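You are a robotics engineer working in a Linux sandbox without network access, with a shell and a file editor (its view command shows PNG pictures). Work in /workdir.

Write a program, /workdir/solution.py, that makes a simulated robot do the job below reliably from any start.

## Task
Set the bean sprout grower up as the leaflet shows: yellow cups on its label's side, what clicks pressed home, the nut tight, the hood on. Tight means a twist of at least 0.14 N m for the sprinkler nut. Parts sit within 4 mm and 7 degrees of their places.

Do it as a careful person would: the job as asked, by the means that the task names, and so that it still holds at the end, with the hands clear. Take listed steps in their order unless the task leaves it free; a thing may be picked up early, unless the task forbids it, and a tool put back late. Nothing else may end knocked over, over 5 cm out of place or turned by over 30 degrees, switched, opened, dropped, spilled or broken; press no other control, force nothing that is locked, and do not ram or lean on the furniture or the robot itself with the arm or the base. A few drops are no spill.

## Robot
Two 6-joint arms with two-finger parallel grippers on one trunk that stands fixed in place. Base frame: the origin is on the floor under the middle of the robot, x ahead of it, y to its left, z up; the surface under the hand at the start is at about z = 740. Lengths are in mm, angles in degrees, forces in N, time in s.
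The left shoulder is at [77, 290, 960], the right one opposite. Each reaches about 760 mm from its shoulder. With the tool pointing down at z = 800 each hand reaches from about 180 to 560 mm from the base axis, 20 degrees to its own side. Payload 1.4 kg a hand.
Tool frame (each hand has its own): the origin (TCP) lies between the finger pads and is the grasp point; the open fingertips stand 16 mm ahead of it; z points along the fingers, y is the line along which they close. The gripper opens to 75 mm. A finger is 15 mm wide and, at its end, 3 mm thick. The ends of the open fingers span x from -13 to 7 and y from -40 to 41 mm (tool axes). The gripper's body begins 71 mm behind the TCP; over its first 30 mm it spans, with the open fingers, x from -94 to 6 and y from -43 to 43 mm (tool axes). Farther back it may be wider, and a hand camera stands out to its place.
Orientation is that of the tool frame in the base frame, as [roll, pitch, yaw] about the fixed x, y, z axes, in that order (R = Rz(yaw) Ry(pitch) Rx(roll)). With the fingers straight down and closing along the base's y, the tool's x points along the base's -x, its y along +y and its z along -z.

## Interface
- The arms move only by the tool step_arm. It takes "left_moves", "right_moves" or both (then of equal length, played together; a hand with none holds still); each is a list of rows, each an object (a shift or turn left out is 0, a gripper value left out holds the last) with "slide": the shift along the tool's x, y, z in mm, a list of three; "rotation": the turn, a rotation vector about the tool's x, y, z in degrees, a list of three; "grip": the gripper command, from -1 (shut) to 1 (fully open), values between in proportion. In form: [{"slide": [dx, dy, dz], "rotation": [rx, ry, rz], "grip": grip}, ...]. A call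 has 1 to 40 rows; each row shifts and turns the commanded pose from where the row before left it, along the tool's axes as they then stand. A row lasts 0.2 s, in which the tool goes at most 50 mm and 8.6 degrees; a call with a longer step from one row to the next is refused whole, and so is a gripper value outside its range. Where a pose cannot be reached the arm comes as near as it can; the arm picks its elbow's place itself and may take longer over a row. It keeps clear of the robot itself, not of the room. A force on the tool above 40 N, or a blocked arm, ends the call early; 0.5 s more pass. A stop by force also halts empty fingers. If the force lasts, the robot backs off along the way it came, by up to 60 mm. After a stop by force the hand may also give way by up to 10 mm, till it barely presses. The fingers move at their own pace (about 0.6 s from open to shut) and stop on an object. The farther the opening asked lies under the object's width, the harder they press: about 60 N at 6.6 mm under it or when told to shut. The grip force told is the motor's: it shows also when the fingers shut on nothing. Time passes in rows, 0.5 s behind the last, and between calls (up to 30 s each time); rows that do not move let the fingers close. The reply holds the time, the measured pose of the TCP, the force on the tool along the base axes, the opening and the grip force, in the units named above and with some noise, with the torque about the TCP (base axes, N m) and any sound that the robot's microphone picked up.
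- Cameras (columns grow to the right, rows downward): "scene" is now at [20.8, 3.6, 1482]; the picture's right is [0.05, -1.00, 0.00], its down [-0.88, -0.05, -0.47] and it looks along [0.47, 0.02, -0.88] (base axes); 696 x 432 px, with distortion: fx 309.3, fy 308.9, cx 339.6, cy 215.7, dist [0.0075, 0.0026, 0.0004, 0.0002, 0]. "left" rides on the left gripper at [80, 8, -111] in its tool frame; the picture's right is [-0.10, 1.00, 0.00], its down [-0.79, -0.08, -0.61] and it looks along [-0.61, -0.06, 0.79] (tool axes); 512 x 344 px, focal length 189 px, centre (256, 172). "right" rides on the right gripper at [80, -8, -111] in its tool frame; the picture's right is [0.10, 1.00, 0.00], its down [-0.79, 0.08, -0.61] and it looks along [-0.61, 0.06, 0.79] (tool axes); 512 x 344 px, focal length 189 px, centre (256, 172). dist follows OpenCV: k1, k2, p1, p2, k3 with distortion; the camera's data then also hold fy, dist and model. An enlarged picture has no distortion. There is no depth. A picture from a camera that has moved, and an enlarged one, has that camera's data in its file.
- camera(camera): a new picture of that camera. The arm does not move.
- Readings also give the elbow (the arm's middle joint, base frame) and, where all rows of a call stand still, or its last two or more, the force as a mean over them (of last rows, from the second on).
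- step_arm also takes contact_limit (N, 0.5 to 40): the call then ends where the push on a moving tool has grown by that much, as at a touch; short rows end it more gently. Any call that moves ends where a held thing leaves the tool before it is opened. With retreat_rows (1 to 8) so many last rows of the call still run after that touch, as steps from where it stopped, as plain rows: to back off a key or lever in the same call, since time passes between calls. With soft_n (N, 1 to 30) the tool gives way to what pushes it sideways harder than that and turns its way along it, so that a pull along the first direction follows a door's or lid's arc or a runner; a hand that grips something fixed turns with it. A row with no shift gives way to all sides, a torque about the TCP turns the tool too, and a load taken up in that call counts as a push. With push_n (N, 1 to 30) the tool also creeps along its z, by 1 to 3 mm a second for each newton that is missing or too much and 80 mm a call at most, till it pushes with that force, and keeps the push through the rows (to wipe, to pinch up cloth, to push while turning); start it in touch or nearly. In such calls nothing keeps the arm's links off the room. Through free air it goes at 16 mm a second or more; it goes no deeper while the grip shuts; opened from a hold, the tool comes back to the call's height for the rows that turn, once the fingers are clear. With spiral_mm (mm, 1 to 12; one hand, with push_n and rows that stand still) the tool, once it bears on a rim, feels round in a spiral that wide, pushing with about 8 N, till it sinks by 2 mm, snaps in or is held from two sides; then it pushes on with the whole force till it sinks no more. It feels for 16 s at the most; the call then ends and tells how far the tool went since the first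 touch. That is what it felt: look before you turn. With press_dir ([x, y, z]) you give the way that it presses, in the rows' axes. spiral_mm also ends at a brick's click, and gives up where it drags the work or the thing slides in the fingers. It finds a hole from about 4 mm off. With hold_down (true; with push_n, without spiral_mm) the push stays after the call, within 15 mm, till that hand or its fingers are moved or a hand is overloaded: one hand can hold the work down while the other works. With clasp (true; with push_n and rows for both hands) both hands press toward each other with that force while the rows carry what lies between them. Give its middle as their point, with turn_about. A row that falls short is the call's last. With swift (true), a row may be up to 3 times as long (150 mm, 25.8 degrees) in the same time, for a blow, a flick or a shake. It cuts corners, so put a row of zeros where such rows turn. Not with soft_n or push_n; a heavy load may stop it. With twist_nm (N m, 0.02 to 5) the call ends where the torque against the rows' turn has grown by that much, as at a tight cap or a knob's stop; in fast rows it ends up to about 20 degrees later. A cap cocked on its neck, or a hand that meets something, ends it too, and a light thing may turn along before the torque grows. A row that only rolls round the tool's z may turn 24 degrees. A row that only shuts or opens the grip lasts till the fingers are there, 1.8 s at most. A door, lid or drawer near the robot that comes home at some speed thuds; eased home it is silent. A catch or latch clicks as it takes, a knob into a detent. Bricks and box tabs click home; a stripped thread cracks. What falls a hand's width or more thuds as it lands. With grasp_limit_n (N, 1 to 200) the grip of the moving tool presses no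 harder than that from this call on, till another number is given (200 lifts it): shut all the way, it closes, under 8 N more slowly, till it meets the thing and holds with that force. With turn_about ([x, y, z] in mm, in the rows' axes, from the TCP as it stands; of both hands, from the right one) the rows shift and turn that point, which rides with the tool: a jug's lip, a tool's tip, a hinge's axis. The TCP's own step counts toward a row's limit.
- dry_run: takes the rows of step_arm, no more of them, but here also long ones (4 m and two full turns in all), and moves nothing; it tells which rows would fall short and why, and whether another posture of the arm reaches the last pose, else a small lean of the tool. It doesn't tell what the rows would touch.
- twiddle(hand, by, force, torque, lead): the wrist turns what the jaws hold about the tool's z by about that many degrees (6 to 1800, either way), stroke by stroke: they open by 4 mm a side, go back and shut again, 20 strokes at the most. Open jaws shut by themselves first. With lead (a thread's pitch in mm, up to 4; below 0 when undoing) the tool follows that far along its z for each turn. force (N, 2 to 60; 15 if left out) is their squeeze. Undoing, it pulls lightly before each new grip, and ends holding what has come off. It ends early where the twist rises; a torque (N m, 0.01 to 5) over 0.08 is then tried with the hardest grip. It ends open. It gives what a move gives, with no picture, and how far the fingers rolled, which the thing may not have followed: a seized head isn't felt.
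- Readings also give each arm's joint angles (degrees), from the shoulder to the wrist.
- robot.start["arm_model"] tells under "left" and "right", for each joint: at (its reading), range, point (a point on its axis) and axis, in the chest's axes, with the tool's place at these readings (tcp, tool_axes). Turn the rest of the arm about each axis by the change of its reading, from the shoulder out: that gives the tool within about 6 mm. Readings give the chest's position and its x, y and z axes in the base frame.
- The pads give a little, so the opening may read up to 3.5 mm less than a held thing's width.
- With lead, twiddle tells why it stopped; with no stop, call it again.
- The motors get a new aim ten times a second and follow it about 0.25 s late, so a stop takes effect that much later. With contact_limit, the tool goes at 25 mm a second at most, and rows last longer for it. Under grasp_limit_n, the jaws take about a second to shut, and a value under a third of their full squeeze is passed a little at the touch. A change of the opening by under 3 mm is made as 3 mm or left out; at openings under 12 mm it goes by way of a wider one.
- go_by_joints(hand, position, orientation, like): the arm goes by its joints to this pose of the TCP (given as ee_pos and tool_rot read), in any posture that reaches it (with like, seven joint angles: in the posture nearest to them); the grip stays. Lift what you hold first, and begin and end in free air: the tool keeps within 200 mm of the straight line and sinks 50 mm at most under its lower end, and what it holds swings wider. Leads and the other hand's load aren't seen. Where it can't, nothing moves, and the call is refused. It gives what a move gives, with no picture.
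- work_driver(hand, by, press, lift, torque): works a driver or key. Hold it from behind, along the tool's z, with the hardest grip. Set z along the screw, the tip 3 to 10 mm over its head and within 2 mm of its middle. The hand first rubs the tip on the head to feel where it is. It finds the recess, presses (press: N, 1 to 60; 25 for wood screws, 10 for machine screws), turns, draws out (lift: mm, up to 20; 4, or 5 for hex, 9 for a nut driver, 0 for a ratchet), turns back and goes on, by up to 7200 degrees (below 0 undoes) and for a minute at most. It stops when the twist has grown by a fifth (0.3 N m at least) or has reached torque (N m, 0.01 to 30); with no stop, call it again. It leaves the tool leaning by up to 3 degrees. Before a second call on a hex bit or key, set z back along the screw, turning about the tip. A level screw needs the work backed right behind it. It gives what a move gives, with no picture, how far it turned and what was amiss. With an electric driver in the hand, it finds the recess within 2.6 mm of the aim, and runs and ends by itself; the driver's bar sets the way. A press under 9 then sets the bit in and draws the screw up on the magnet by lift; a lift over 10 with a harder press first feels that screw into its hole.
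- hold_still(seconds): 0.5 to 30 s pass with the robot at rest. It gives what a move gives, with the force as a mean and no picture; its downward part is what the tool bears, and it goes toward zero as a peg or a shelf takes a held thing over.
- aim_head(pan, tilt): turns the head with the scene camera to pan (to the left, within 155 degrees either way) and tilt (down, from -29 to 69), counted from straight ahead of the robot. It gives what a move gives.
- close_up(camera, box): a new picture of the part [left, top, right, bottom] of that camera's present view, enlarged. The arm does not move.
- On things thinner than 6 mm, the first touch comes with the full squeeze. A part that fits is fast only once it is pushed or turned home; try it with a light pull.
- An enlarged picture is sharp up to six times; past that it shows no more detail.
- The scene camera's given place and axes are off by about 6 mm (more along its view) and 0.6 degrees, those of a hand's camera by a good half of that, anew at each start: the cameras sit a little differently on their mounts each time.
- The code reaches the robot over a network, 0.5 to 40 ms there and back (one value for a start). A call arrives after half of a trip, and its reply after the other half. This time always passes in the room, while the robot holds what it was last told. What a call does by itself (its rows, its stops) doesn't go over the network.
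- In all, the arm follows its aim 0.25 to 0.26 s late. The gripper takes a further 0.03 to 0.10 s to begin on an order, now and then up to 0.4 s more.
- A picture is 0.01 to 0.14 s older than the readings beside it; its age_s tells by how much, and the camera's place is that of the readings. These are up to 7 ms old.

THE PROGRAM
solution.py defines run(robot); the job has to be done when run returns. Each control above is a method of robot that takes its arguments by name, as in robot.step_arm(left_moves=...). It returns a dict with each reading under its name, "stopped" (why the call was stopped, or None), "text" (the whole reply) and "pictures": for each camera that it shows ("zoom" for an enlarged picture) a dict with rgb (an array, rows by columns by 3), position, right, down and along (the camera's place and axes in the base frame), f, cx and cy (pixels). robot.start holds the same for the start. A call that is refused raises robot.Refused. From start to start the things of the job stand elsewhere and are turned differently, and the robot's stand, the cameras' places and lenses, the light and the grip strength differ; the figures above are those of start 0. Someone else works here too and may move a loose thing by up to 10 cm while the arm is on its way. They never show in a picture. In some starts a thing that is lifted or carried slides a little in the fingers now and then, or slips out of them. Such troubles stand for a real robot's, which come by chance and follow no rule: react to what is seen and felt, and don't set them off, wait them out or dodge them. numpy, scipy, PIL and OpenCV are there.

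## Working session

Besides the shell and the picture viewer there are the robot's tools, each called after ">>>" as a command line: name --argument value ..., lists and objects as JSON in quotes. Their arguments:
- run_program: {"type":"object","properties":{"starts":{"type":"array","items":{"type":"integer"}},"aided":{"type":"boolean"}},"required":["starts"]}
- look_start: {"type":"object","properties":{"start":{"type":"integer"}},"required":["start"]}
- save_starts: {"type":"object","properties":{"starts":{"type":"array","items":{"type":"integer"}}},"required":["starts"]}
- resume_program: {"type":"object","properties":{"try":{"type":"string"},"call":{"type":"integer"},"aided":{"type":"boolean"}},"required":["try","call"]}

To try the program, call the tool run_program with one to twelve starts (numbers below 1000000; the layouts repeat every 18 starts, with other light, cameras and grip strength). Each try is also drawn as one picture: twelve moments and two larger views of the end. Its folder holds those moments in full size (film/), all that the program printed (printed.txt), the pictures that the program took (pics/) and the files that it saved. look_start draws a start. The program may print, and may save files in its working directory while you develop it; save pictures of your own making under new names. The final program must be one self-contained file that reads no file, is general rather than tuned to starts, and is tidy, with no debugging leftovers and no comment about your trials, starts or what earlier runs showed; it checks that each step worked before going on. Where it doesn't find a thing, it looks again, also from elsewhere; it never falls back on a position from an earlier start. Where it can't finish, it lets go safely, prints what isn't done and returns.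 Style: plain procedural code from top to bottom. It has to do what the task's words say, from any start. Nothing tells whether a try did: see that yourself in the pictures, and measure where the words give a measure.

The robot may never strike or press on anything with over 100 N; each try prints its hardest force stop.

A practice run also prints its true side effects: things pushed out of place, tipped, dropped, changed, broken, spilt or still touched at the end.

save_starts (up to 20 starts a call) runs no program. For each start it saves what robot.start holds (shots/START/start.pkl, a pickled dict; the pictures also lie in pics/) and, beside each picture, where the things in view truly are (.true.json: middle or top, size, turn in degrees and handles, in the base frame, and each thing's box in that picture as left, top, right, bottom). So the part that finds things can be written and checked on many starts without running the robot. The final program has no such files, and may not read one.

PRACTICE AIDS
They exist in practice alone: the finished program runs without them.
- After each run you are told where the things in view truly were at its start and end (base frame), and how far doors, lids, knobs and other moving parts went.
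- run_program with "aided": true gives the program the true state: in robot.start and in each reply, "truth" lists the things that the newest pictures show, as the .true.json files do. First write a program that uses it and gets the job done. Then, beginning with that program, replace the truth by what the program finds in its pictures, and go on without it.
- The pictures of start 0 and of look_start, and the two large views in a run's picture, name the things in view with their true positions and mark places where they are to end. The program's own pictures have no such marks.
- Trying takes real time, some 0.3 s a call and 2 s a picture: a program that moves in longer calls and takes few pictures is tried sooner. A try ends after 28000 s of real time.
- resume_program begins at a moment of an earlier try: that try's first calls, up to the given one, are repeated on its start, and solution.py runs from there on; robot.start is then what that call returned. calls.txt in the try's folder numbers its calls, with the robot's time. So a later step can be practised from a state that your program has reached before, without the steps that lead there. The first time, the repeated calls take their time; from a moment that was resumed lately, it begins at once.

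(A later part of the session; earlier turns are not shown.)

View /workdir/runs/002_start1/pics/000_scene.png

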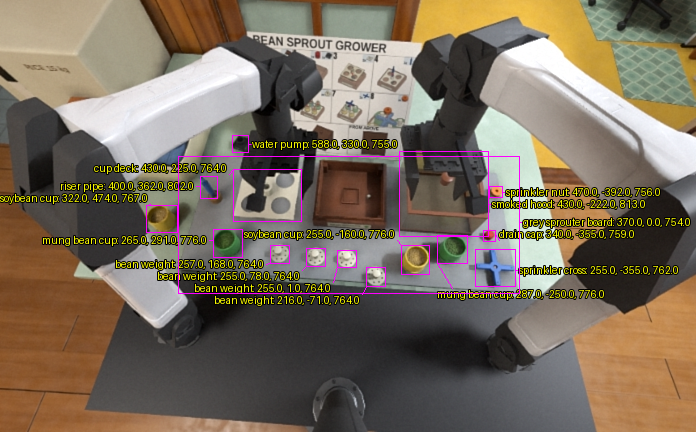

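```bash
cd /workdir; python3 -c "
import json,pickle
for s in range(18):
    d=pickle.load(open(f'shots/{s}/start.pkl','rb'))
    th={}
    allt=[]
    for c in ['scene','left','right']:
        for t in json.load(open(f'shots/{s}/pics/000_{c}.true.json'))['things']:
            k=(t['name'],tuple(t['centre']))
            if k not in th: th[k]=t
    print('start',s,d['left_ee_pos'],d['right_ee_pos'],d['head pan, tilt'],d['pictures']['scene']['position'],d['pictures']['scene']['f'],d['pictures']['left']['f'],d['pictures']['right']['f'])
    for k in sorted(th):
        t=th[k]
        print('   ',t['name'],t['centre'],t['size'],t['yaw'],t['tilt'],t['foot_top_z'], {a:b for a,b in t.items() if a not in ('name','centre','size','yaw','tilt','foot_top_z','box')} or '')
"
python3 -c "
from PIL import Image
W=696;H=432
for k in range(3):
    im=Image.new('RGB',(W*2,H*3))
    for i in range(6):
        im.paste(Image.open(f'/workdir/shots/{k*6+i}/pics/000_scene.png'),((i%2)*W,(i//2)*H))
    im.save(f'/workdir/pics/m{k}.png')
"
```

```text
start 0 [311.7, 120.3, 974.6] [315.6, -103.1, 974.0] [3.1, 62.1] [  20.8    3.6 1482. ] 309.3 189.3 189.3
    bean weight [243.0, 77.0, 763.0] [46.0, 46.0, 31.0] -180.0 24 [739.0, 786.0] 
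    bean weight [255.0, 2.0, 764.0] [46.0, 46.0, 31.0] 113.0 0 [749.0, 780.0] 
    bean weight [305.0, -76.0, 764.0] [46.0, 46.0, 31.0] -90.0 0 [749.0, 780.0] 
    bean weight [305.0, 155.0, 764.0] [46.0, 46.0, 31.0] -90.0 0 [749.0, 780.0] 
    cup deck [451.0, 197.0, 764.0] [159.0, 159.0, 30.0] -90.0 0 [749.0, 779.0] 
    drain cap [515.0, -393.0, 759.0] [22.0, 22.0, 20.0] -2.0 0 [749.0, 769.0] 
    grey sprouter board [420.0, 0.0, 754.0] [820.0, 340.0, 29.0] -90.0 0 [740.0, 769.0] 
    mung bean cup [305.0, 240.0, 776.0] [58.0, 58.0, 55.0] -90.0 0 [749.0, 804.0] 
    mung bean cup [306.0, -241.0, 776.0] [58.0, 58.0, 55.0] -90.0 0 [749.0, 804.0] 
    riser pipe [450.0, 362.0, 802.0] [16.0, 16.0, 107.0] -90.0 0 [749.0, 856.0] 
    smoked hood [480.0, -222.0, 813.0] [181.0, 181.0, 129.0] -90.0 0 [749.0, 878.0] 
    soybean cup [287.0, 322.0, 776.0] [58.0, 58.0, 55.0] -100.0 0 [749.0, 804.0] 
    soybean cup [329.0, -155.0, 776.0] [58.0, 58.0, 55.0] 39.0 0 [749.0, 804.0] 
    sprinkler cross [305.0, -355.0, 762.0] [90.0, 90.0, 10.0] -90.0 0 [757.0, 767.0] 
    sprinkler nut [450.0, -389.0, 756.0] [30.0, 30.0, 15.0] 2.0 0 [749.0, 764.0] 
    water pump [505.0, 402.0, 764.0] [40.0, 40.0, 30.0] 162.0 0 [749.0, 779.0] 
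start 1 [305.3, 132.9, 973.4] [300.0, -145.6, 1012.8] [3.2, 64.0] [  18.4    3.5 1479.8] 311.3 189.3 189.3
    bean weight [216.0, -71.0, 764.0] [46.0, 46.0, 31.0] -149.0 0 [749.0, 780.0] 
    bean weight [255.0, 1.0, 764.0] [46.0, 46.0, 31.0] -90.0 0 [749.0, 780.0] 
    bean weight [255.0, 78.0, 764.0] [46.0, 46.0, 31.0] -90.0 0 [749.0, 780.0] 
    bean weight [257.0, 168.0, 764.0] [46.0, 46.0, 31.0] -63.0 0 [749.0, 780.0] 
    cup deck [430.0, 225.0, 764.0] [159.0, 159.0, 30.0] -90.0 0 [749.0, 779.0] 
    drain cap [340.0, -355.0, 759.0] [22.0, 22.0, 20.0] -90.0 0 [749.0, 769.0] 
    grey sprouter board [370.0, 0.0, 754.0] [820.0, 340.0, 29.0] -90.0 0 [740.0, 769.0] 
    mung bean cup [265.0, 291.0, 776.0] [58.0, 58.0, 55.0] -123.0 0 [749.0, 804.0] 
    mung bean cup [287.0, -250.0, 776.0] [58.0, 58.0, 55.0] -13.0 0 [749.0, 804.0] 
    riser pipe [400.0, 362.0, 802.0] [16.0, 16.0, 107.0] -90.0 0 [749.0, 856.0] 
    smoked hood [430.0, -222.0, 813.0] [181.0, 181.0, 129.0] -90.0 0 [749.0, 878.0] 
    soybean cup [255.0, -160.0, 776.0] [58.0, 58.0, 55.0] -90.0 0 [749.0, 804.0] 
    soybean cup [322.0, 474.0, 767.0] [58.0, 58.0, 55.0] -67.0 0 [740.0, 795.0] 
    sprinkler cross [255.0, -355.0, 762.0] [90.0, 90.0, 10.0] -90.0 0 [757.0, 767.0] 
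    sprinkler nut [470.0, -392.0, 756.0] [30.0, 30.0, 15.0] -63.0 0 [749.0, 764.0] 
    water pump [588.0, 330.0, 755.0] [40.0, 40.0, 30.0] -108.0 0 [740.0, 770.0] 
start 2 [323.5, 228.7, 973.0] [260.0, -74.6, 1020.5] [9.7, 65.6] [  15.5   10.5 1478. ] 287.1 189.3 189.3
    bean weight [190.0, 109.0, 762.0] [46.0, 46.0, 31.0] -10.0 20 [738.0, 785.0] 
    bean weight [206.0, 38.0, 764.0] [46.0, 46.0, 31.0] -160.0 0 [749.0, 780.0] 
    bean weight [207.0, -115.0, 764.0] [46.0, 46.0, 31.0] 30.0 0 [749.0, 780.0] 
    bean weight [255.0, -26.0, 764.0] [46.0, 46.0, 31.0] -90.0 0 [749.0, 780.0] 
    cup deck [430.0, 275.0, 764.0] [159.0, 159.0, 30.0] -90.0 0 [749.0, 779.0] 
    drain cap [378.0, -436.0, 751.0] [22.0, 22.0, 20.0] 41.0 90 [736.0, 766.0] 
    grey sprouter board [370.0, 50.0, 754.0] [820.0, 340.0, 29.0] -90.0 0 [740.0, 769.0] 
    mung bean cup [255.0, -200.0, 776.0] [58.0, 58.0, 55.0] -90.0 0 [749.0, 804.0] 
    mung bean cup [255.0, 238.0, 776.0] [58.0, 58.0, 55.0] 104.0 0 [749.0, 804.0] 
    riser pipe [400.0, 412.0, 802.0] [16.0, 16.0, 107.0] -90.0 0 [749.0, 856.0] 
    smoked hood [430.0, -172.0, 813.0] [181.0, 181.0, 129.0] -90.0 0 [749.0, 878.0] 
    soybean cup [248.0, 512.0, 767.0] [58.0, 58.0, 55.0] 109.0 0 [740.0, 795.0] 
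    soybean cup [290.0, -107.0, 776.0] [58.0, 58.0, 55.0] -90.0 0 [749.0, 804.0] 
    sprinkler cross [255.0, -305.0, 762.0] [90.0, 90.0, 10.0] -90.0 0 [757.0, 767.0] 
    sprinkler nut [447.0, -303.0, 756.0] [30.0, 30.0, 15.0] 75.0 0 [749.0, 764.0] 
    water pump [276.0, 320.0, 764.0] [40.0, 40.0, 30.0] -8.0 0 [749.0, 779.0] 
start 3 [337.5, 203.1, 973.9] [299.2, -144.2, 1026.5] [12.8, 65.7] [  14.7   13.8 1477.9] 273.6 189.3 189.3
    bean weight [191.0, -84.0, 762.0] [46.0, 46.0, 31.0] -148.0 22 [736.0, 788.0] 
    bean weight [211.0, 149.0, 764.0] [46.0, 46.0, 31.0] 101.0 0 [749.0, 780.0] 
    bean weight [255.0, 1.0, 764.0] [46.0, 46.0, 31.0] -90.0 0 [749.0, 780.0] 
    bean weight [255.0, 78.0, 764.0] [46.0, 46.0, 31.0] -90.0 0 [749.0, 780.0] 
    cup deck [430.0, 225.0, 764.0] [159.0, 159.0, 30.0] -90.0 0 [749.0, 779.0] 
    drain cap [487.0, -431.0, 751.0] [22.0, 22.0, 20.0] 179.0 90 [738.0, 764.0] 
    mung bean cup [255.0, -250.0, 776.0] [58.0, 58.0, 55.0] -90.0 0 [749.0, 804.0] 
    mung bean cup [336.0, 402.0, 776.0] [58.0, 58.0, 55.0] -180.0 0 [749.0, 804.0] 
    riser pipe [400.0, 362.0, 802.0] [16.0, 16.0, 107.0] -90.0 0 [749.0, 856.0] 
    smoked hood [430.0, -222.0, 813.0] [181.0, 181.0, 129.0] -90.0 0 [749.0, 878.0] 
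    soybean cup [255.0, -160.0, 776.0] [58.0, 58.0, 55.0] -90.0 0 [749.0, 804.0] 
    soybean cup [302.0, 496.0, 767.0] [58.0, 58.0, 55.0] 22.0 0 [740.0, 795.0] 
    sprinkler cross [255.0, -355.0, 762.0] [90.0, 90.0, 10.0] -90.0 0 [757.0, 767.0] 
    sprinkler nut [335.0, -420.0, 751.0] [30.0, 30.0, 15.0] 1.0 35 [737.0, 766.0] 
    sprouter tank [430.0, 0.0, 774.0] [184.0, 184.0, 50.0] -90.0 0 [749.0, 799.0] 
    water pump [510.0, 381.0, 764.0] [40.0, 40.0, 30.0] -134.0 0 [749.0, 779.0] 
start 4 [309.5, 247.7, 1022.4] [266.7, -51.6, 1010.2] [16.5, 64.3] [  15.4   18.2 1479.5] 292.5 189.3 189.3
    bean weight [201.0, 245.0, 764.0] [46.0, 46.0, 31.0] -75.0 0 [749.0, 780.0] 
    bean weight [227.0, 176.0, 764.0] [46.0, 46.0, 31.0] -111.0 0 [749.0, 780.0] 
    bean weight [255.0, 101.0, 764.0] [46.0, 46.0, 31.0] -90.0 0 [749.0, 780.0] 
    bean weight [288.0, 25.0, 764.0] [46.0, 46.0, 31.0] -4.0 0 [749.0, 780.0] 
    cup deck [430.0, 325.0, 764.0] [159.0, 159.0, 30.0] -90.0 0 [749.0, 779.0] 
    drain cap [441.0, -296.0, 759.0] [22.0, 22.0, 20.0] 102.0 0 [749.0, 769.0] 
    grey sprouter board [370.0, 100.0, 754.0] [820.0, 340.0, 29.0] -90.0 0 [740.0, 769.0] 
    mung bean cup [255.0, 340.0, 776.0] [58.0, 58.0, 55.0] -90.0 0 [749.0, 804.0] 
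    mung bean cup [290.0, -145.0, 776.0] [58.0, 58.0, 55.0] 174.0 0 [749.0, 804.0] 
    riser pipe [400.0, 462.0, 802.0] [16.0, 16.0, 107.0] -90.0 0 [749.0, 856.0] 
    smoked hood [430.0, -122.0, 813.0] [181.0, 181.0, 129.0] -90.0 0 [749.0, 878.0] 
    soybean cup [255.0, -60.0, 776.0] [58.0, 58.0, 55.0] -90.0 0 [749.0, 804.0] 
    soybean cup [268.0, 502.0, 776.0] [58.0, 58.0, 55.0] -43.0 0 [749.0, 804.0] 
    sprinkler cross [255.0, -255.0, 762.0] [90.0, 90.0, 10.0] -90.0 0 [757.0, 767.0] 
    sprinkler nut [509.0, -304.0, 756.0] [30.0, 30.0, 15.0] 88.0 0 [749.0, 764.0] 
    water pump [575.0, 385.0, 755.0] [40.0, 40.0, 30.0] 75.0 0 [740.0, 770.0] 
start 5 [260.1, 470.5, 970.8] [316.5, -100.0, 973.6] [11.5, 62.9] [  18.6   13.1 1481.1] 332.6 189.3 189.3
    bean weight [261.0, 84.0, 764.0] [46.0, 46.0, 31.0] -13.0 0 [749.0, 780.0] 
    bean weight [287.0, -79.0, 764.0] [46.0, 46.0, 31.0] 81.0 0 [749.0, 780.0] 
    bean weight [305.0, 155.0, 764.0] [46.0, 46.0, 31.0] -90.0 0 [749.0, 780.0] 
    bean weight [347.0, 15.0, 764.0] [46.0, 46.0, 31.0] 179.0 0 [749.0, 780.0] 
    cup deck [480.0, 225.0, 764.0] [159.0, 159.0, 30.0] -90.0 0 [749.0, 779.0] 
    drain cap [547.0, -409.0, 759.0] [22.0, 22.0, 20.0] -165.0 0 [749.0, 769.0] 
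    grey sprouter board [420.0, 0.0, 754.0] [820.0, 340.0, 29.0] -90.0 0 [740.0, 769.0] 
    mung bean cup [286.0, 460.0, 767.0] [58.0, 58.0, 55.0] -140.0 0 [740.0, 795.0] 
    mung bean cup [305.0, -250.0, 776.0] [58.0, 58.0, 55.0] -90.0 0 [749.0, 804.0] 
    riser pipe [450.0, 362.0, 802.0] [16.0, 16.0, 107.0] -90.0 0 [749.0, 856.0] 
    smoked hood [480.0, -222.0, 813.0] [181.0, 181.0, 129.0] -90.0 0 [749.0, 878.0] 
    soybean cup [305.0, -160.0, 776.0] [58.0, 58.0, 55.0] -90.0 0 [749.0, 804.0] 
    soybean cup [440.0, 475.0, 767.0] [58.0, 58.0, 55.0] -102.0 0 [740.0, 795.0] 
    sprinkler cross [305.0, -355.0, 762.0] [90.0, 90.0, 10.0] -90.0 0 [757.0, 767.0] 
    sprinkler nut [566.0, -353.0, 756.0] [30.0, 30.0, 15.0] -134.0 0 [749.0, 764.0] 
    water pump [574.0, 348.0, 764.0] [40.0, 40.0, 30.0] -45.0 0 [749.0, 779.0] 
start 6 [259.0, 465.6, 1016.0] [264.6, -457.2, 1012.3] [4.7, 54.6] [  29.6    6.2 1491.3] 284.7 189.3 189.3
    bean weight [375.0, 152.0, 764.0] [46.0, 46.0, 31.0] 31.0 0 [749.0, 780.0] 
    bean weight [379.0, 74.0, 764.0] [46.0, 46.0, 31.0] -141.0 0 [749.0, 780.0] 
    bean weight [404.0, -90.0, 764.0] [46.0, 46.0, 31.0] -168.0 0 [749.0, 780.0] 
    bean weight [405.0, 1.0, 764.0] [46.0, 46.0, 31.0] -90.0 0 [749.0, 780.0] 
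    cup deck [552.0, 195.0, 764.0] [159.0, 159.0, 30.0] -95.0 0 [749.0, 779.0] 
    drain cap [662.0, -402.0, 759.0] [22.0, 22.0, 20.0] -57.0 0 [749.0, 769.0] 
    mung bean cup [405.0, -250.0, 776.0] [58.0, 58.0, 55.0] -90.0 0 [749.0, 804.0] 
    mung bean cup [405.0, 240.0, 776.0] [58.0, 58.0, 55.0] -90.0 0 [749.0, 804.0] 
    riser pipe [550.0, 362.0, 802.0] [16.0, 16.0, 107.0] -90.0 0 [749.0, 856.0] 
    smoked hood [580.0, -222.0, 813.0] [181.0, 181.0, 129.0] -90.0 0 [749.0, 878.0] 
    soybean cup [405.0, -160.0, 776.0] [58.0, 58.0, 55.0] -90.0 0 [749.0, 804.0] 
    soybean cup [432.0, 363.0, 776.0] [58.0, 58.0, 55.0] 115.0 0 [749.0, 804.0] 
    sprinkler cross [405.0, -355.0, 762.0] [90.0, 90.0, 10.0] -90.0 0 [757.0, 767.0] 
    sprinkler nut [561.0, -405.0, 756.0] [30.0, 30.0, 15.0] -29.0 0 [749.0, 764.0] 
    water pump [661.0, 387.0, 764.0] [40.0, 40.0, 30.0] -128.0 0 [749.0, 779.0] 
start 7 [314.9, 109.2, 974.3] [301.4, -139.2, 1013.0] [2.7, 62.2] [  20.7    3.2 1481.8] 351.5 189.3 189.3
    bean weight [240.0, 122.0, 762.0] [46.0, 46.0, 31.0] 55.0 20 [736.0, 787.0] 
    bean weight [243.0, 0.0, 763.0] [46.0, 46.0, 31.0] -75.0 25 [737.0, 789.0] 
    bean weight [277.0, -124.0, 764.0] [46.0, 46.0, 31.0] -130.0 0 [749.0, 780.0] 
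    bean weight [336.0, 20.0, 764.0] [46.0, 46.0, 31.0] 14.0 0 [749.0, 780.0] 
    cup deck [480.0, 175.0, 764.0] [159.0, 159.0, 30.0] -90.0 0 [749.0, 779.0] 
    drain cap [569.0, -413.0, 759.0] [22.0, 22.0, 20.0] -156.0 0 [749.0, 769.0] 
    grey sprouter board [420.0, -50.0, 754.0] [820.0, 340.0, 29.0] -90.0 0 [740.0, 769.0] 
    mung bean cup [305.0, -300.0, 776.0] [58.0, 58.0, 55.0] -90.0 0 [749.0, 804.0] 
    mung bean cup [332.0, 436.0, 767.0] [58.0, 58.0, 55.0] -14.0 0 [740.0, 795.0] 
    riser pipe [450.0, 312.0, 802.0] [16.0, 16.0, 107.0] -90.0 0 [749.0, 856.0] 
    smoked hood [480.0, -272.0, 813.0] [181.0, 181.0, 129.0] -90.0 0 [749.0, 878.0] 
    soybean cup [296.0, 243.0, 776.0] [58.0, 58.0, 55.0] 80.0 0 [749.0, 804.0] 
    soybean cup [305.0, -210.0, 776.0] [58.0, 58.0, 55.0] -90.0 0 [749.0, 804.0] 
    sprinkler cross [305.0, -405.0, 762.0] [90.0, 90.0, 10.0] -90.0 0 [757.0, 767.0] 
    sprinkler nut [513.0, -470.0, 751.0] [30.0, 30.0, 15.0] 120.0 37 [733.0, 769.0] 
    water pump [451.0, 429.0, 755.0] [40.0, 40.0, 30.0] -15.0 0 [740.0, 770.0] 
start 8 [297.6, 153.1, 996.6] [319.2, -94.1, 973.3] [12.6, 65.4] [  15.1   13.7 1478.2] 279.3 189.3 189.3
    bean weight [208.0, 77.0, 764.0] [46.0, 46.0, 31.0] -12.0 0 [749.0, 780.0] 
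    bean weight [215.0, -45.0, 764.0] [46.0, 46.0, 31.0] -89.0 0 [749.0, 780.0] 
    bean weight [244.0, 168.0, 764.0] [46.0, 46.0, 31.0] 8.0 0 [749.0, 780.0] 
    bean weight [291.0, -3.0, 764.0] [46.0, 46.0, 31.0] -114.0 0 [749.0, 780.0] 
    cup deck [430.0, 225.0, 764.0] [159.0, 159.0, 30.0] -90.0 0 [749.0, 779.0] 
    drain cap [356.0, -356.0, 759.0] [22.0, 22.0, 20.0] -52.0 0 [749.0, 769.0] 
    grey sprouter board [370.0, 0.0, 754.0] [820.0, 340.0, 29.0] -90.0 0 [740.0, 769.0] 
    mung bean cup [255.0, -250.0, 776.0] [58.0, 58.0, 55.0] -90.0 0 [749.0, 804.0] 
    mung bean cup [255.0, 240.0, 776.0] [58.0, 58.0, 55.0] -90.0 0 [749.0, 804.0] 
    riser pipe [400.0, 362.0, 802.0] [16.0, 16.0, 107.0] -90.0 0 [749.0, 856.0] 
    smoked hood [430.0, -222.0, 813.0] [181.0, 181.0, 129.0] -90.0 0 [749.0, 878.0] 
    soybean cup [286.0, 468.0, 767.0] [58.0, 58.0, 55.0] 56.0 0 [740.0, 795.0] 
    soybean cup [288.0, -171.0, 776.0] [58.0, 58.0, 55.0] -87.0 0 [749.0, 804.0] 
    sprinkler cross [255.0, -355.0, 762.0] [90.0, 90.0, 10.0] -90.0 0 [757.0, 767.0] 
    sprinkler nut [446.0, -377.0, 756.0] [30.0, 30.0, 15.0] -57.0 0 [749.0, 764.0] 
    water pump [392.0, 426.0, 760.0] [40.0, 40.0, 30.0] 22.0 14 [739.0, 781.0] 
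start 9 [294.8, 408.8, 971.6] [308.5, -246.3, 1014.2] [-3.7, 62.6] [  20.1   -4.3 1481.4] 276.4 189.3 189.3
    bean weight [255.0, -176.0, 764.0] [46.0, 46.0, 31.0] -90.0 0 [749.0, 780.0] 
    bean weight [255.0, -99.0, 764.0] [46.0, 46.0, 31.0] -90.0 0 [749.0, 780.0] 
    bean weight [288.0, -15.0, 764.0] [46.0, 46.0, 31.0] -141.0 0 [749.0, 780.0] 
    bean weight [306.0, 67.0, 764.0] [46.0, 46.0, 31.0] 12.0 0 [749.0, 780.0] 
    cup deck [430.0, 125.0, 764.0] [159.0, 159.0, 30.0] -90.0 0 [749.0, 779.0] 
    drain cap [454.0, -535.0, 751.0] [22.0, 22.0, 20.0] -13.0 90 [738.0, 764.0] 
    grey sprouter board [370.0, -100.0, 754.0] [820.0, 340.0, 29.0] -90.0 0 [740.0, 769.0] 
    mung bean cup [255.0, -350.0, 776.0] [58.0, 58.0, 55.0] -90.0 0 [749.0, 804.0] 
    mung bean cup [255.0, 140.0, 776.0] [58.0, 58.0, 55.0] -90.0 0 [749.0, 804.0] 
    riser pipe [400.0, 262.0, 802.0] [16.0, 16.0, 107.0] -90.0 0 [749.0, 856.0] 
    smoked hood [430.0, -322.0, 813.0] [181.0, 181.0, 129.0] -90.0 0 [749.0, 878.0] 
    soybean cup [255.0, -260.0, 776.0] [58.0, 58.0, 55.0] -90.0 0 [749.0, 804.0] 
    soybean cup [304.0, 370.0, 767.0] [58.0, 58.0, 55.0] -95.0 0 [740.0, 795.0] 
    sprinkler cross [255.0, -455.0, 762.0] [90.0, 90.0, 10.0] -90.0 0 [757.0, 767.0] 
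    sprinkler nut [386.0, -521.0, 750.0] [30.0, 30.0, 15.0] 130.0 16 [737.0, 763.0] 
    water pump [467.0, 272.0, 764.0] [40.0, 40.0, 30.0] 46.0 0 [749.0, 779.0] 
start 10 [298.3, 149.5, 973.1] [270.9, -450.8, 1018.5] [9.3, 56.6] [  26.7   11.9 1488.8] 294.6 189.3 189.3
    bean weight [289.0, 89.0, 762.0] [46.0, 46.0, 31.0] 115.0 20 [737.0, 786.0] 
    bean weight [340.0, -4.0, 764.0] [46.0, 46.0, 31.0] -171.0 0 [749.0, 780.0] 
    bean weight [375.0, 85.0, 764.0] [46.0, 46.0, 31.0] -145.0 0 [749.0, 780.0] 
    bean weight [378.0, -84.0, 764.0] [46.0, 46.0, 31.0] -85.0 0 [749.0, 780.0] 
    cup deck [530.0, 225.0, 764.0] [159.0, 159.0, 30.0] -90.0 0 [749.0, 779.0] 
    drain cap [440.0, -404.0, 759.0] [22.0, 22.0, 20.0] 111.0 0 [749.0, 769.0] 
    grey sprouter board [470.0, 0.0, 754.0] [820.0, 340.0, 29.0] -90.0 0 [740.0, 769.0] 
    mung bean cup [355.0, -250.0, 776.0] [58.0, 58.0, 55.0] -90.0 0 [749.0, 804.0] 
    mung bean cup [360.0, 219.0, 776.0] [58.0, 58.0, 55.0] 20.0 0 [749.0, 804.0] 
    riser pipe [500.0, 362.0, 802.0] [16.0, 16.0, 107.0] -90.0 0 [749.0, 856.0] 
    smoked hood [530.0, -222.0, 813.0] [181.0, 181.0, 129.0] -90.0 0 [749.0, 878.0] 
    soybean cup [334.0, 343.0, 776.0] [58.0, 58.0, 55.0] -81.0 0 [749.0, 804.0] 
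    soybean cup [355.0, -160.0, 776.0] [58.0, 58.0, 55.0] -90.0 0 [749.0, 804.0] 
    sprinkler cross [355.0, -355.0, 762.0] [90.0, 90.0, 10.0] -90.0 0 [757.0, 767.0] 
    sprinkler nut [606.0, -394.0, 756.0] [30.0, 30.0, 15.0] 27.0 0 [749.0, 764.0] 
    water pump [442.0, 433.0, 759.0] [40.0, 40.0, 30.0] 70.0 16 [739.0, 779.0] 
start 11 [312.1, 117.9, 973.7] [311.8, -110.8, 973.4] [-3.6, 59.5] [  24.    -4.5 1485. ] 328.8 189.3 189.3
    bean weight [291.0, 150.0, 762.0] [46.0, 46.0, 31.0] -122.0 22 [736.0, 789.0] 
    bean weight [335.0, -5.0, 764.0] [46.0, 46.0, 31.0] -59.0 0 [749.0, 780.0] 
    bean weight [355.0, -76.0, 764.0] [46.0, 46.0, 31.0] -90.0 0 [749.0, 780.0] 
    bean weight [355.0, 78.0, 764.0] [46.0, 46.0, 31.0] -90.0 0 [749.0, 780.0] 
    cup deck [530.0, 225.0, 764.0] [159.0, 159.0, 30.0] -90.0 0 [749.0, 779.0] 
    drain cap [536.0, -408.0, 759.0] [22.0, 22.0, 20.0] -103.0 0 [749.0, 769.0] 
    grey sprouter board [470.0, 0.0, 754.0] [820.0, 340.0, 29.0] -90.0 0 [740.0, 769.0] 
    mung bean cup [355.0, -250.0, 776.0] [58.0, 58.0, 55.0] -90.0 0 [749.0, 804.0] 
    mung bean cup [440.0, 381.0, 776.0] [58.0, 58.0, 55.0] 172.0 0 [749.0, 804.0] 
    riser pipe [500.0, 362.0, 802.0] [16.0, 16.0, 107.0] -90.0 0 [749.0, 856.0] 
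    smoked hood [530.0, -222.0, 813.0] [181.0, 181.0, 129.0] -90.0 0 [749.0, 878.0] 
    soybean cup [346.0, 256.0, 776.0] [58.0, 58.0, 55.0] -2.0 0 [749.0, 804.0] 
    soybean cup [353.0, -148.0, 776.0] [58.0, 58.0, 55.0] 83.0 0 [749.0, 804.0] 
    sprinkler cross [355.0, -355.0, 762.0] [90.0, 90.0, 10.0] -90.0 0 [757.0, 767.0] 
    sprinkler nut [599.0, -378.0, 756.0] [30.0, 30.0, 15.0] -59.0 0 [749.0, 764.0] 
    water pump [354.0, 364.0, 764.0] [40.0, 40.0, 30.0] 124.0 0 [749.0, 779.0] 
start 12 [255.5, 100.5, 1007.8] [287.9, -169.0, 1030.5] [-1.1, 62.2] [ 2.0900e+01 -1.3000e+00  1.4819e+03] 298.0 189.3 189.3
    bean weight [242.0, 28.0, 762.0] [46.0, 46.0, 31.0] 164.0 23 [737.0, 788.0] 
    bean weight [279.0, -115.0, 764.0] [46.0, 46.0, 31.0] -96.0 0 [749.0, 780.0] 
    bean weight [315.0, -47.0, 764.0] [46.0, 46.0, 31.0] 96.0 0 [749.0, 780.0] 
    bean weight [344.0, 108.0, 764.0] [46.0, 46.0, 31.0] -91.0 0 [749.0, 780.0] 
    cup deck [480.0, 175.0, 764.0] [159.0, 159.0, 30.0] -90.0 0 [749.0, 779.0] 
    drain cap [403.0, -426.0, 759.0] [22.0, 22.0, 20.0] 158.0 0 [749.0, 769.0] 
    grey sprouter board [420.0, -50.0, 754.0] [820.0, 340.0, 29.0] -90.0 0 [740.0, 769.0] 
    mung bean cup [294.0, 202.0, 776.0] [58.0, 58.0, 55.0] -81.0 0 [749.0, 804.0] 
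    mung bean cup [305.0, -300.0, 776.0] [58.0, 58.0, 55.0] -90.0 0 [749.0, 804.0] 
    riser pipe [450.0, 312.0, 802.0] [16.0, 16.0, 107.0] -90.0 0 [749.0, 856.0] 
    smoked hood [480.0, -272.0, 813.0] [181.0, 181.0, 129.0] -90.0 0 [749.0, 878.0] 
    soybean cup [305.0, -210.0, 776.0] [58.0, 58.0, 55.0] -90.0 0 [749.0, 804.0] 
    soybean cup [380.0, 320.0, 776.0] [58.0, 58.0, 55.0] -64.0 0 [749.0, 804.0] 
    sprinkler cross [305.0, -405.0, 762.0] [90.0, 90.0, 10.0] -90.0 0 [757.0, 767.0] 
    sprinkler nut [522.0, -423.0, 756.0] [30.0, 30.0, 15.0] 162.0 0 [749.0, 764.0] 
    water pump [604.0, 309.0, 760.0] [40.0, 40.0, 30.0] 173.0 17 [739.0, 781.0] 
start 13 [257.6, 92.3, 1003.8] [254.6, -92.6, 1027.3] [-5.0, 62.9] [  19.6   -5.8 1481. ] 351.7 189.3 189.3
    bean weight [213.0, -8.0, 764.0] [46.0, 46.0, 31.0] -80.0 0 [749.0, 780.0] 
    bean weight [255.0, 155.0, 764.0] [46.0, 46.0, 31.0] -90.0 0 [749.0, 780.0] 
    bean weight [292.0, -79.0, 764.0] [46.0, 46.0, 31.0] -40.0 0 [749.0, 780.0] 
    bean weight [299.0, 61.0, 764.0] [46.0, 46.0, 31.0] 170.0 0 [749.0, 780.0] 
    cup deck [430.0, 225.0, 764.0] [159.0, 159.0, 30.0] -90.0 0 [749.0, 779.0] 
    drain cap [348.0, -391.0, 759.0] [22.0, 22.0, 20.0] 5.0 0 [749.0, 769.0] 
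    grey sprouter board [370.0, 0.0, 754.0] [820.0, 340.0, 29.0] -90.0 0 [740.0, 769.0] 
    mung bean cup [255.0, -250.0, 776.0] [58.0, 58.0, 55.0] -90.0 0 [749.0, 804.0] 
    mung bean cup [305.0, 225.0, 776.0] [58.0, 58.0, 55.0] -87.0 0 [749.0, 804.0] 
    riser pipe [400.0, 362.0, 802.0] [16.0, 16.0, 107.0] -90.0 0 [749.0, 856.0] 
    smoked hood [430.0, -222.0, 813.0] [181.0, 181.0, 129.0] -90.0 0 [749.0, 878.0] 
    soybean cup [255.0, -160.0, 776.0] [58.0, 58.0, 55.0] -90.0 0 [749.0, 804.0] 
    soybean cup [311.0, 369.0, 776.0] [58.0, 58.0, 55.0] -49.0 0 [749.0, 804.0] 
    sprinkler cross [255.0, -355.0, 762.0] [90.0, 90.0, 10.0] -90.0 0 [757.0, 767.0] 
    sprinkler nut [476.0, -421.0, 750.0] [30.0, 30.0, 15.0] -122.0 16 [737.0, 763.0] 
    water pump [598.0, 379.0, 755.0] [40.0, 40.0, 30.0] 88.0 0 [740.0, 770.0] 
start 14 [275.0, 444.6, 1019.3] [296.1, -152.2, 972.9] [-1.9, 60.6] [  22.8   -2.3 1483.8] 366.7 189.3 189.3
    bean weight [277.0, -126.0, 764.0] [46.0, 46.0, 31.0] -27.0 0 [749.0, 780.0] 
    bean weight [279.0, -37.0, 764.0] [46.0, 46.0, 31.0] 128.0 0 [749.0, 780.0] 
    bean weight [344.0, 113.0, 764.0] [46.0, 46.0, 31.0] -41.0 0 [749.0, 780.0] 
    bean weight [348.0, 37.0, 764.0] [46.0, 46.0, 31.0] -11.0 0 [749.0, 780.0] 
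    cup deck [480.0, 175.0, 764.0] [159.0, 159.0, 30.0] -90.0 0 [749.0, 779.0] 
    drain cap [502.0, -438.0, 759.0] [22.0, 22.0, 20.0] 109.0 0 [749.0, 769.0] 
    grey sprouter board [420.0, -50.0, 754.0] [820.0, 340.0, 29.0] -90.0 0 [740.0, 769.0] 
    mung bean cup [305.0, -300.0, 776.0] [58.0, 58.0, 55.0] -90.0 0 [749.0, 804.0] 
    mung bean cup [305.0, 190.0, 776.0] [58.0, 58.0, 55.0] -90.0 0 [749.0, 804.0] 
    riser pipe [450.0, 312.0, 802.0] [16.0, 16.0, 107.0] -90.0 0 [749.0, 856.0] 
    smoked hood [480.0, -272.0, 813.0] [181.0, 181.0, 129.0] -90.0 0 [749.0, 878.0] 
    soybean cup [305.0, -210.0, 776.0] [58.0, 58.0, 55.0] -90.0 0 [749.0, 804.0] 
    soybean cup [373.0, 439.0, 767.0] [58.0, 58.0, 55.0] -174.0 0 [740.0, 795.0] 
    sprinkler cross [305.0, -405.0, 762.0] [90.0, 90.0, 10.0] -90.0 0 [757.0, 767.0] 
    sprinkler nut [556.0, -458.0, 756.0] [30.0, 30.0, 15.0] 45.0 0 [749.0, 764.0] 
    water pump [603.0, 321.0, 761.0] [40.0, 40.0, 30.0] -22.0 16 [739.0, 782.0] 
start 15 [302.1, 138.1, 973.4] [255.2, -468.9, 1022.5] [0.1, 59.2] [  24.5    0.  1485.4] 348.9 189.3 189.3
    bean weight [291.0, -51.0, 762.0] [46.0, 46.0, 31.0] 157.0 21 [737.0, 787.0] 
    bean weight [328.0, 137.0, 764.0] [46.0, 46.0, 31.0] 99.0 0 [749.0, 780.0] 
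    bean weight [355.0, 28.0, 764.0] [46.0, 46.0, 31.0] -90.0 0 [749.0, 780.0] 
    bean weight [386.0, -51.0, 764.0] [46.0, 46.0, 31.0] -45.0 0 [749.0, 780.0] 
    cup deck [530.0, 175.0, 764.0] [159.0, 159.0, 30.0] -90.0 0 [749.0, 779.0] 
    drain cap [502.0, -504.0, 750.0] [22.0, 22.0, 20.0] 37.0 180 [740.0, 760.0] 
    grey sprouter board [470.0, -50.0, 754.0] [820.0, 340.0, 29.0] -90.0 0 [740.0, 769.0] 
    mung bean cup [355.0, -300.0, 776.0] [58.0, 58.0, 55.0] -90.0 0 [749.0, 804.0] 
    mung bean cup [439.0, 318.0, 776.0] [58.0, 58.0, 55.0] -3.0 0 [749.0, 804.0] 
    riser pipe [500.0, 312.0, 802.0] [16.0, 16.0, 107.0] -90.0 0 [749.0, 856.0] 
    smoked hood [530.0, -272.0, 813.0] [181.0, 181.0, 129.0] -90.0 0 [749.0, 878.0] 
    soybean cup [348.0, 258.0, 776.0] [58.0, 58.0, 55.0] 114.0 0 [749.0, 804.0] 
    soybean cup [366.0, -183.0, 776.0] [58.0, 58.0, 55.0] -93.0 0 [749.0, 804.0] 
    sprinkler cross [355.0, -405.0, 762.0] [90.0, 90.0, 10.0] -90.0 0 [757.0, 767.0] 
    sprinkler nut [550.0, -470.0, 751.0] [30.0, 30.0, 15.0] 61.0 37 [733.0, 769.0] 
    water pump [420.0, 411.0, 755.0] [40.0, 40.0, 30.0] -95.0 0 [740.0, 770.0] 
start 16 [246.3, 481.1, 992.9] [306.3, -127.2, 973.7] [10.3, 57.1] [  25.9   13.  1488.2] 272.7 189.3 189.3
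    bean weight [292.0, 229.0, 762.0] [46.0, 46.0, 31.0] 5.0 23 [739.0, 786.0] 
    bean weight [329.0, 147.0, 764.0] [46.0, 46.0, 31.0] 135.0 0 [749.0, 780.0] 
    bean weight [355.0, -26.0, 764.0] [46.0, 46.0, 31.0] -90.0 0 [749.0, 780.0] 
    bean weight [395.0, 60.0, 764.0] [46.0, 46.0, 31.0] 100.0 0 [749.0, 780.0] 
    cup deck [530.0, 275.0, 764.0] [159.0, 159.0, 30.0] -90.0 0 [749.0, 779.0] 
    drain cap [571.0, -322.0, 759.0] [22.0, 22.0, 20.0] -36.0 0 [749.0, 769.0] 
    grey sprouter board [470.0, 50.0, 754.0] [820.0, 340.0, 29.0] -90.0 0 [740.0, 769.0] 
    mung bean cup [355.0, -200.0, 776.0] [58.0, 58.0, 55.0] -90.0 0 [749.0, 804.0] 
    mung bean cup [396.0, 346.0, 776.0] [58.0, 58.0, 55.0] -118.0 0 [749.0, 804.0] 
    riser pipe [500.0, 412.0, 802.0] [16.0, 16.0, 107.0] -90.0 0 [749.0, 856.0] 
    smoked hood [530.0, -172.0, 813.0] [181.0, 181.0, 129.0] -90.0 0 [749.0, 878.0] 
    soybean cup [375.0, -108.0, 776.0] [58.0, 58.0, 55.0] -118.0 0 [749.0, 804.0] 
    soybean cup [428.0, 451.0, 776.0] [58.0, 58.0, 55.0] 107.0 0 [749.0, 804.0] 
    sprinkler cross [355.0, -305.0, 762.0] [90.0, 90.0, 10.0] -90.0 0 [757.0, 767.0] 
    sprinkler nut [524.0, -345.0, 756.0] [30.0, 30.0, 15.0] -99.0 0 [749.0, 764.0] 
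    water pump [745.0, 306.0, 755.0] [40.0, 40.0, 30.0] -147.0 0 [740.0, 770.0] 
start 17 [336.7, 205.0, 973.1] [280.6, -437.8, 971.6] [3.3, 58.6] [  25.1    4.2 1486.2] 300.3 189.3 189.3
    bean weight [304.0, 2.0, 764.0] [46.0, 46.0, 31.0] 15.0 0 [749.0, 780.0] 
    bean weight [313.0, 271.0, 764.0] [46.0, 46.0, 31.0] -62.0 0 [749.0, 780.0] 
    bean weight [355.0, 128.0, 764.0] [46.0, 46.0, 31.0] -90.0 0 [749.0, 780.0] 
    bean weight [371.0, -34.0, 764.0] [46.0, 46.0, 31.0] -87.0 0 [749.0, 780.0] 
    cup deck [530.0, 275.0, 764.0] [159.0, 159.0, 30.0] -90.0 0 [749.0, 779.0] 
    drain cap [583.0, -313.0, 759.0] [22.0, 22.0, 20.0] -94.0 0 [749.0, 769.0] 
    grey sprouter board [470.0, 50.0, 754.0] [820.0, 340.0, 29.0] -90.0 0 [740.0, 769.0] 
    mung bean cup [355.0, -200.0, 776.0] [58.0, 58.0, 55.0] -90.0 0 [749.0, 804.0] 
    mung bean cup [442.0, 481.0, 772.0] [58.0, 58.0, 55.0] 21.0 14 [736.0, 808.0] 
    riser pipe [500.0, 412.0, 802.0] [16.0, 16.0, 107.0] -90.0 0 [749.0, 856.0] 
    smoked hood [530.0, -172.0, 813.0] [181.0, 181.0, 129.0] -90.0 0 [749.0, 878.0] 
    soybean cup [338.0, 365.0, 776.0] [58.0, 58.0, 55.0] -67.0 0 [749.0, 804.0] 
    soybean cup [355.0, -110.0, 776.0] [58.0, 58.0, 55.0] -90.0 0 [749.0, 804.0] 
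    sprinkler cross [355.0, -305.0, 762.0] [90.0, 90.0, 10.0] -90.0 0 [757.0, 767.0] 
    sprinkler nut [590.0, -371.0, 751.0] [30.0, 30.0, 15.0] -152.0 33 [734.0, 768.0] 
    water pump [737.0, 425.0, 755.0] [40.0, 40.0, 30.0] -20.0 0 [740.0, 770.0] 
```

View /workdir/pics/m0.png

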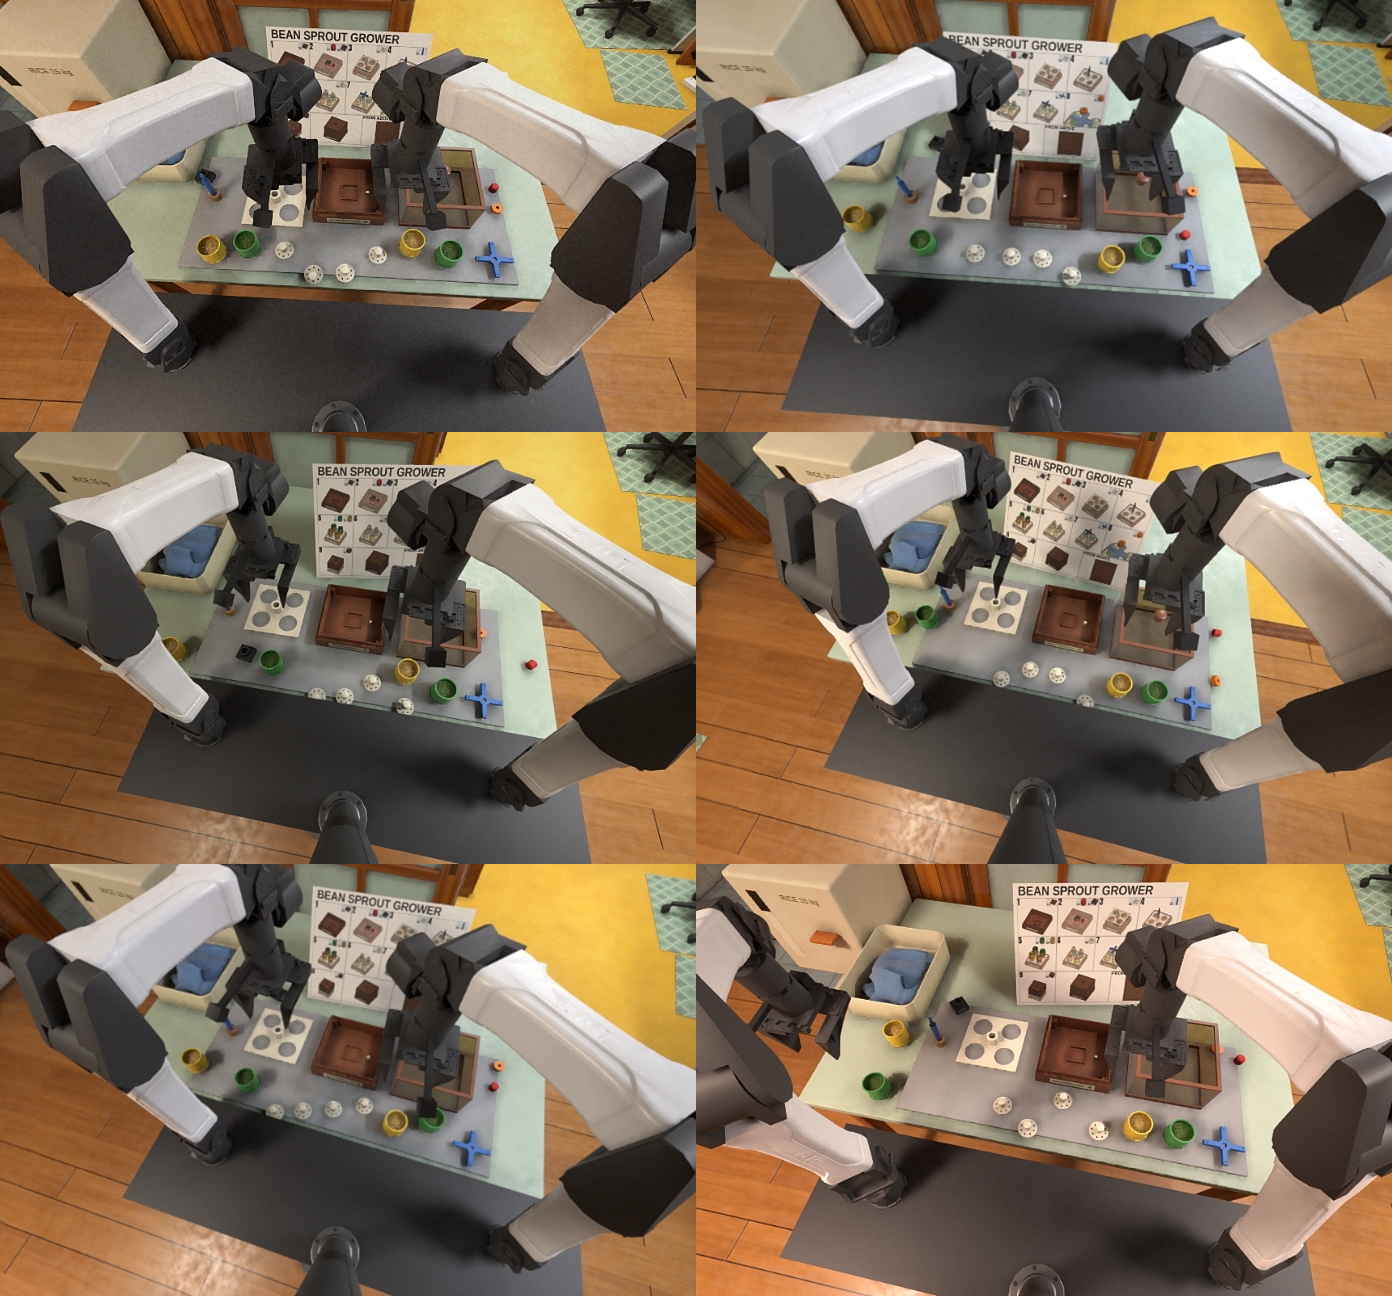

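```bash
cd /workdir; mkdir -p dev; cat > solution.py <<'EOF'
import numpy as np
from scipy.spatial.transform import Rotation as Rot

def run(robot):
    r = robot.start
    for hand, y in (('left', 480), ('right', -480)):
        r = robot.go_by_joints(hand=hand, position=[230, y, 1020], orientation=[180, 0, 180])
        print(r['text'])
    r = robot.aim_head(pan=0, tilt=50)
    print(r['text'])
    r = robot.camera(camera='scene')
    print(r['text'], r.keys())
    p = r['pictures']['scene']
    def box(P, w):
        d = np.array(P) - p['position']
        z = d @ p['along']
        u = p['cx'] + p['f'] * (d @ p['right']) / z
        v = p['cy'] + p['f'] * (d @ p['down']) / z
        h = w / z * p['f'] / 2
        return [int(u - h), int(v - h * 0.7), int(u + h), int(v + h * 0.7)]
    for P, w in (([700, 0, 880], 520), ([480, 0, 770], 280), ([450, 197, 770], 280), ([480, -222, 810], 320), ([480, 380, 780], 220), ([480, -390, 760], 200), ([305, -300, 760], 260), ([280, 60, 760], 260)):
        r = robot.close_up(camera='scene', box=box(P, w))
        z = r['pictures']['zoom']
        print({k: (v if k != 'rgb' else v.shape) for k, v in z.items()})
    print(r['text'])
EOF
```

```text
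(no output)
```

>>> run_program --starts '[0]'

```text
start 0: the program ran to its end; ended at 5 s after 12 calls; force stops 0; side effects: none; picture: runs/003_start0/film.png
truly, at the start (base frame, mm): cup deck middle [451.0, 197.0, 764.0], turned -90.0 degrees; soybean cup middle [287.0, 322.0, 776.0], turned -100.0 degrees; bean weight middle [305.0, 155.0, 764.0], turned -90.0 degrees; soybean cup middle [329.0, -155.0, 776.0], turned 39.0 degrees; bean weight middle [243.0, 77.0, 763.0], turned -180.0 degrees; mung bean cup middle [306.0, -241.0, 776.0], turned -90.0 degrees; bean weight middle [255.0, 2.0, 764.0], turned 113.0 degrees; mung bean cup middle [305.0, 240.0, 776.0], turned -90.0 degrees; bean weight middle [305.0, -76.0, 764.0], turned -90.0 degrees; sprinkler cross middle [305.0, -355.0, 762.0], turned -90.0 degrees; smoked hood middle [480.0, -222.0, 813.0], turned -90.0 degrees; drain cap middle [515.0, -393.0, 759.0], turned -2.0 degrees; water pump middle [505.0, 402.0, 764.0], turned 162.0 degrees; riser pipe middle [450.0, 362.0, 802.0], turned -90.0 degrees; sprinkler nut middle [450.0, -389.0, 756.0], turned 2.0 degrees; grey sprouter board middle [420.0, 0.0, 754.0], turned -90.0 degrees
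truly, at the end (base frame, mm): cup deck middle [451.0, 197.0, 764.0], turned -90.0 degrees; soybean cup middle [287.0, 322.0, 776.0], turned -100.0 degrees; bean weight middle [305.0, 155.0, 764.0], turned -90.0 degrees; soybean cup middle [329.0, -155.0, 776.0], turned 39.0 degrees; bean weight middle [243.0, 77.0, 763.0], turned -180.0 degrees; mung bean cup middle [306.0, -241.0, 776.0], turned -90.0 degrees; bean weight middle [255.0, 2.0, 764.0], turned 113.0 degrees; mung bean cup middle [305.0, 240.0, 776.0], turned -90.0 degrees; bean weight middle [305.0, -76.0, 764.0], turned -90.0 degrees; sprinkler cross middle [305.0, -355.0, 762.0], turned -90.0 degrees; smoked hood middle [480.0, -222.0, 813.0], turned -90.0 degrees; drain cap middle [515.0, -393.0, 759.0], turned -2.0 degrees; water pump middle [505.0, 402.0, 764.0], turned 162.0 degrees; riser pipe middle [450.0, 362.0, 802.0], turned -90.0 degrees; sprinkler nut middle [450.0, -389.0, 756.0], turned 2.0 degrees
r_force: 0.1
right_joint angles: [-40.1, 3.0, 0.0, 92.6, 84.0, 90.2, -39.8]
right_elbow: [86.1, -322.0, 1224.0]
chest position: [0.2, 0.1, 960.0]
chest axes: [[1.0, 0.0, 0.0], [0.0, 1.0, 0.0], [0.0, 0.0, 1.0]]
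head pan, tilt: [0.1, 50.1]
taken dict_keys(['stopped', 'text', 'taken', 'pictures'])
{'position': array([3.4700e+01, 1.0000e-01, 1.4976e+03]), 'right': array([ 0.0015, -1.    ,  0.    ]), 'down': array([-0.7666, -0.0011, -0.6421]), 'along': array([ 0.6421,  0.001 , -0.7666]), 'f': 1073.1, 'cx': 348.3, 'cy': 353.2, 'age_s': 0.037, 'rgb': (434, 696, 3)}
{'position': array([3.4700e+01, 1.0000e-01, 1.4976e+03]), 'right': array([ 0.0015, -1.    ,  0.    ]), 'down': array([-0.7666, -0.0011, -0.6421]), 'along': array([ 0.6421,  0.0009, -0.7666]), 'f': 1864.6, 'cx': 348.6, 'cy': -56.1, 'age_s': 0.044, 'rgb': (434, 696, 3)}
{'position': array([3.4700e+01, 1.0000e-01, 1.4976e+03]), 'right': array([ 0.0015, -1.    ,  0.    ]), 'down': array([-0.7666, -0.0011, -0.6421]), 'along': array([ 0.6421,  0.0009, -0.7666]), 'f': 1813.8, 'cx': 781.9, 'cy': -107.1, 'age_s': 0.041, 'rgb': (434, 696, 3)}
{'position': array([3.4700e+01, 1.0000e-01, 1.4976e+03]), 'right': array([ 0.0015, -1.    ,  0.    ]), 'down': array([-0.7666, -0.0011, -0.6421]), 'along': array([ 0.6421,  0.0009, -0.7666]), 'f': 1578.1, 'cx': -82.0, 'cy': 24.2, 'age_s': 0.047, 'rgb': (434, 696, 3)}
{'position': array([3.4700e+01, 1.0000e-01, 1.4976e+03]), 'right': array([ 0.0015, -1.    ,  0.    ]), 'down': array([-0.7666, -0.0011, -0.6421]), 'along': array([ 0.6421,  0.0009, -0.7666]), 'f': 2355.9, 'cx': 1416.5, 'cy': -116.3, 'age_s': 0.021, 'rgb': (434, 696, 3)}
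{'position': array([3.4700e+01, 1.0000e-01, 1.4976e+03]), 'right': array([ 0.0015, -1.    ,  0.    ]), 'down': array([-0.7666, -0.0011, -0.6421]), 'along': array([ 0.6421,  0.0009, -0.7666]), 'f': 2631.7, 'cx': -852.0, 'cy': -189.0, 'age_s': 0.051, 'rgb': (434, 696, 3)}
{'position': array([3.4700e+01, 1.0000e-01, 1.4976e+03]), 'right': array([ 0.0015, -1.    ,  0.    ]), 'down': array([-0.7666, -0.0011, -0.6421]), 'along': array([ 0.6421,  0.0009, -0.7666]), 'f': 1767.5, 'cx': -363.2, 'cy': -417.7, 'age_s': 0.024, 'rgb': (434, 696, 3)}
{'position': array([3.4700e+01, 1.0000e-01, 1.4976e+03]), 'right': array([ 0.0015, -1.    ,  0.    ]), 'down': array([-0.7666, -0.0011, -0.6421]), 'along': array([ 0.6421,  0.0009, -0.7666]), 'f': 1727.1, 'cx': 493.6, 'cy': -459.5, 'age_s': 0.02, 'rgb': (434, 696, 3)}
5.58 times; it has an f, cx and cy of its own
```

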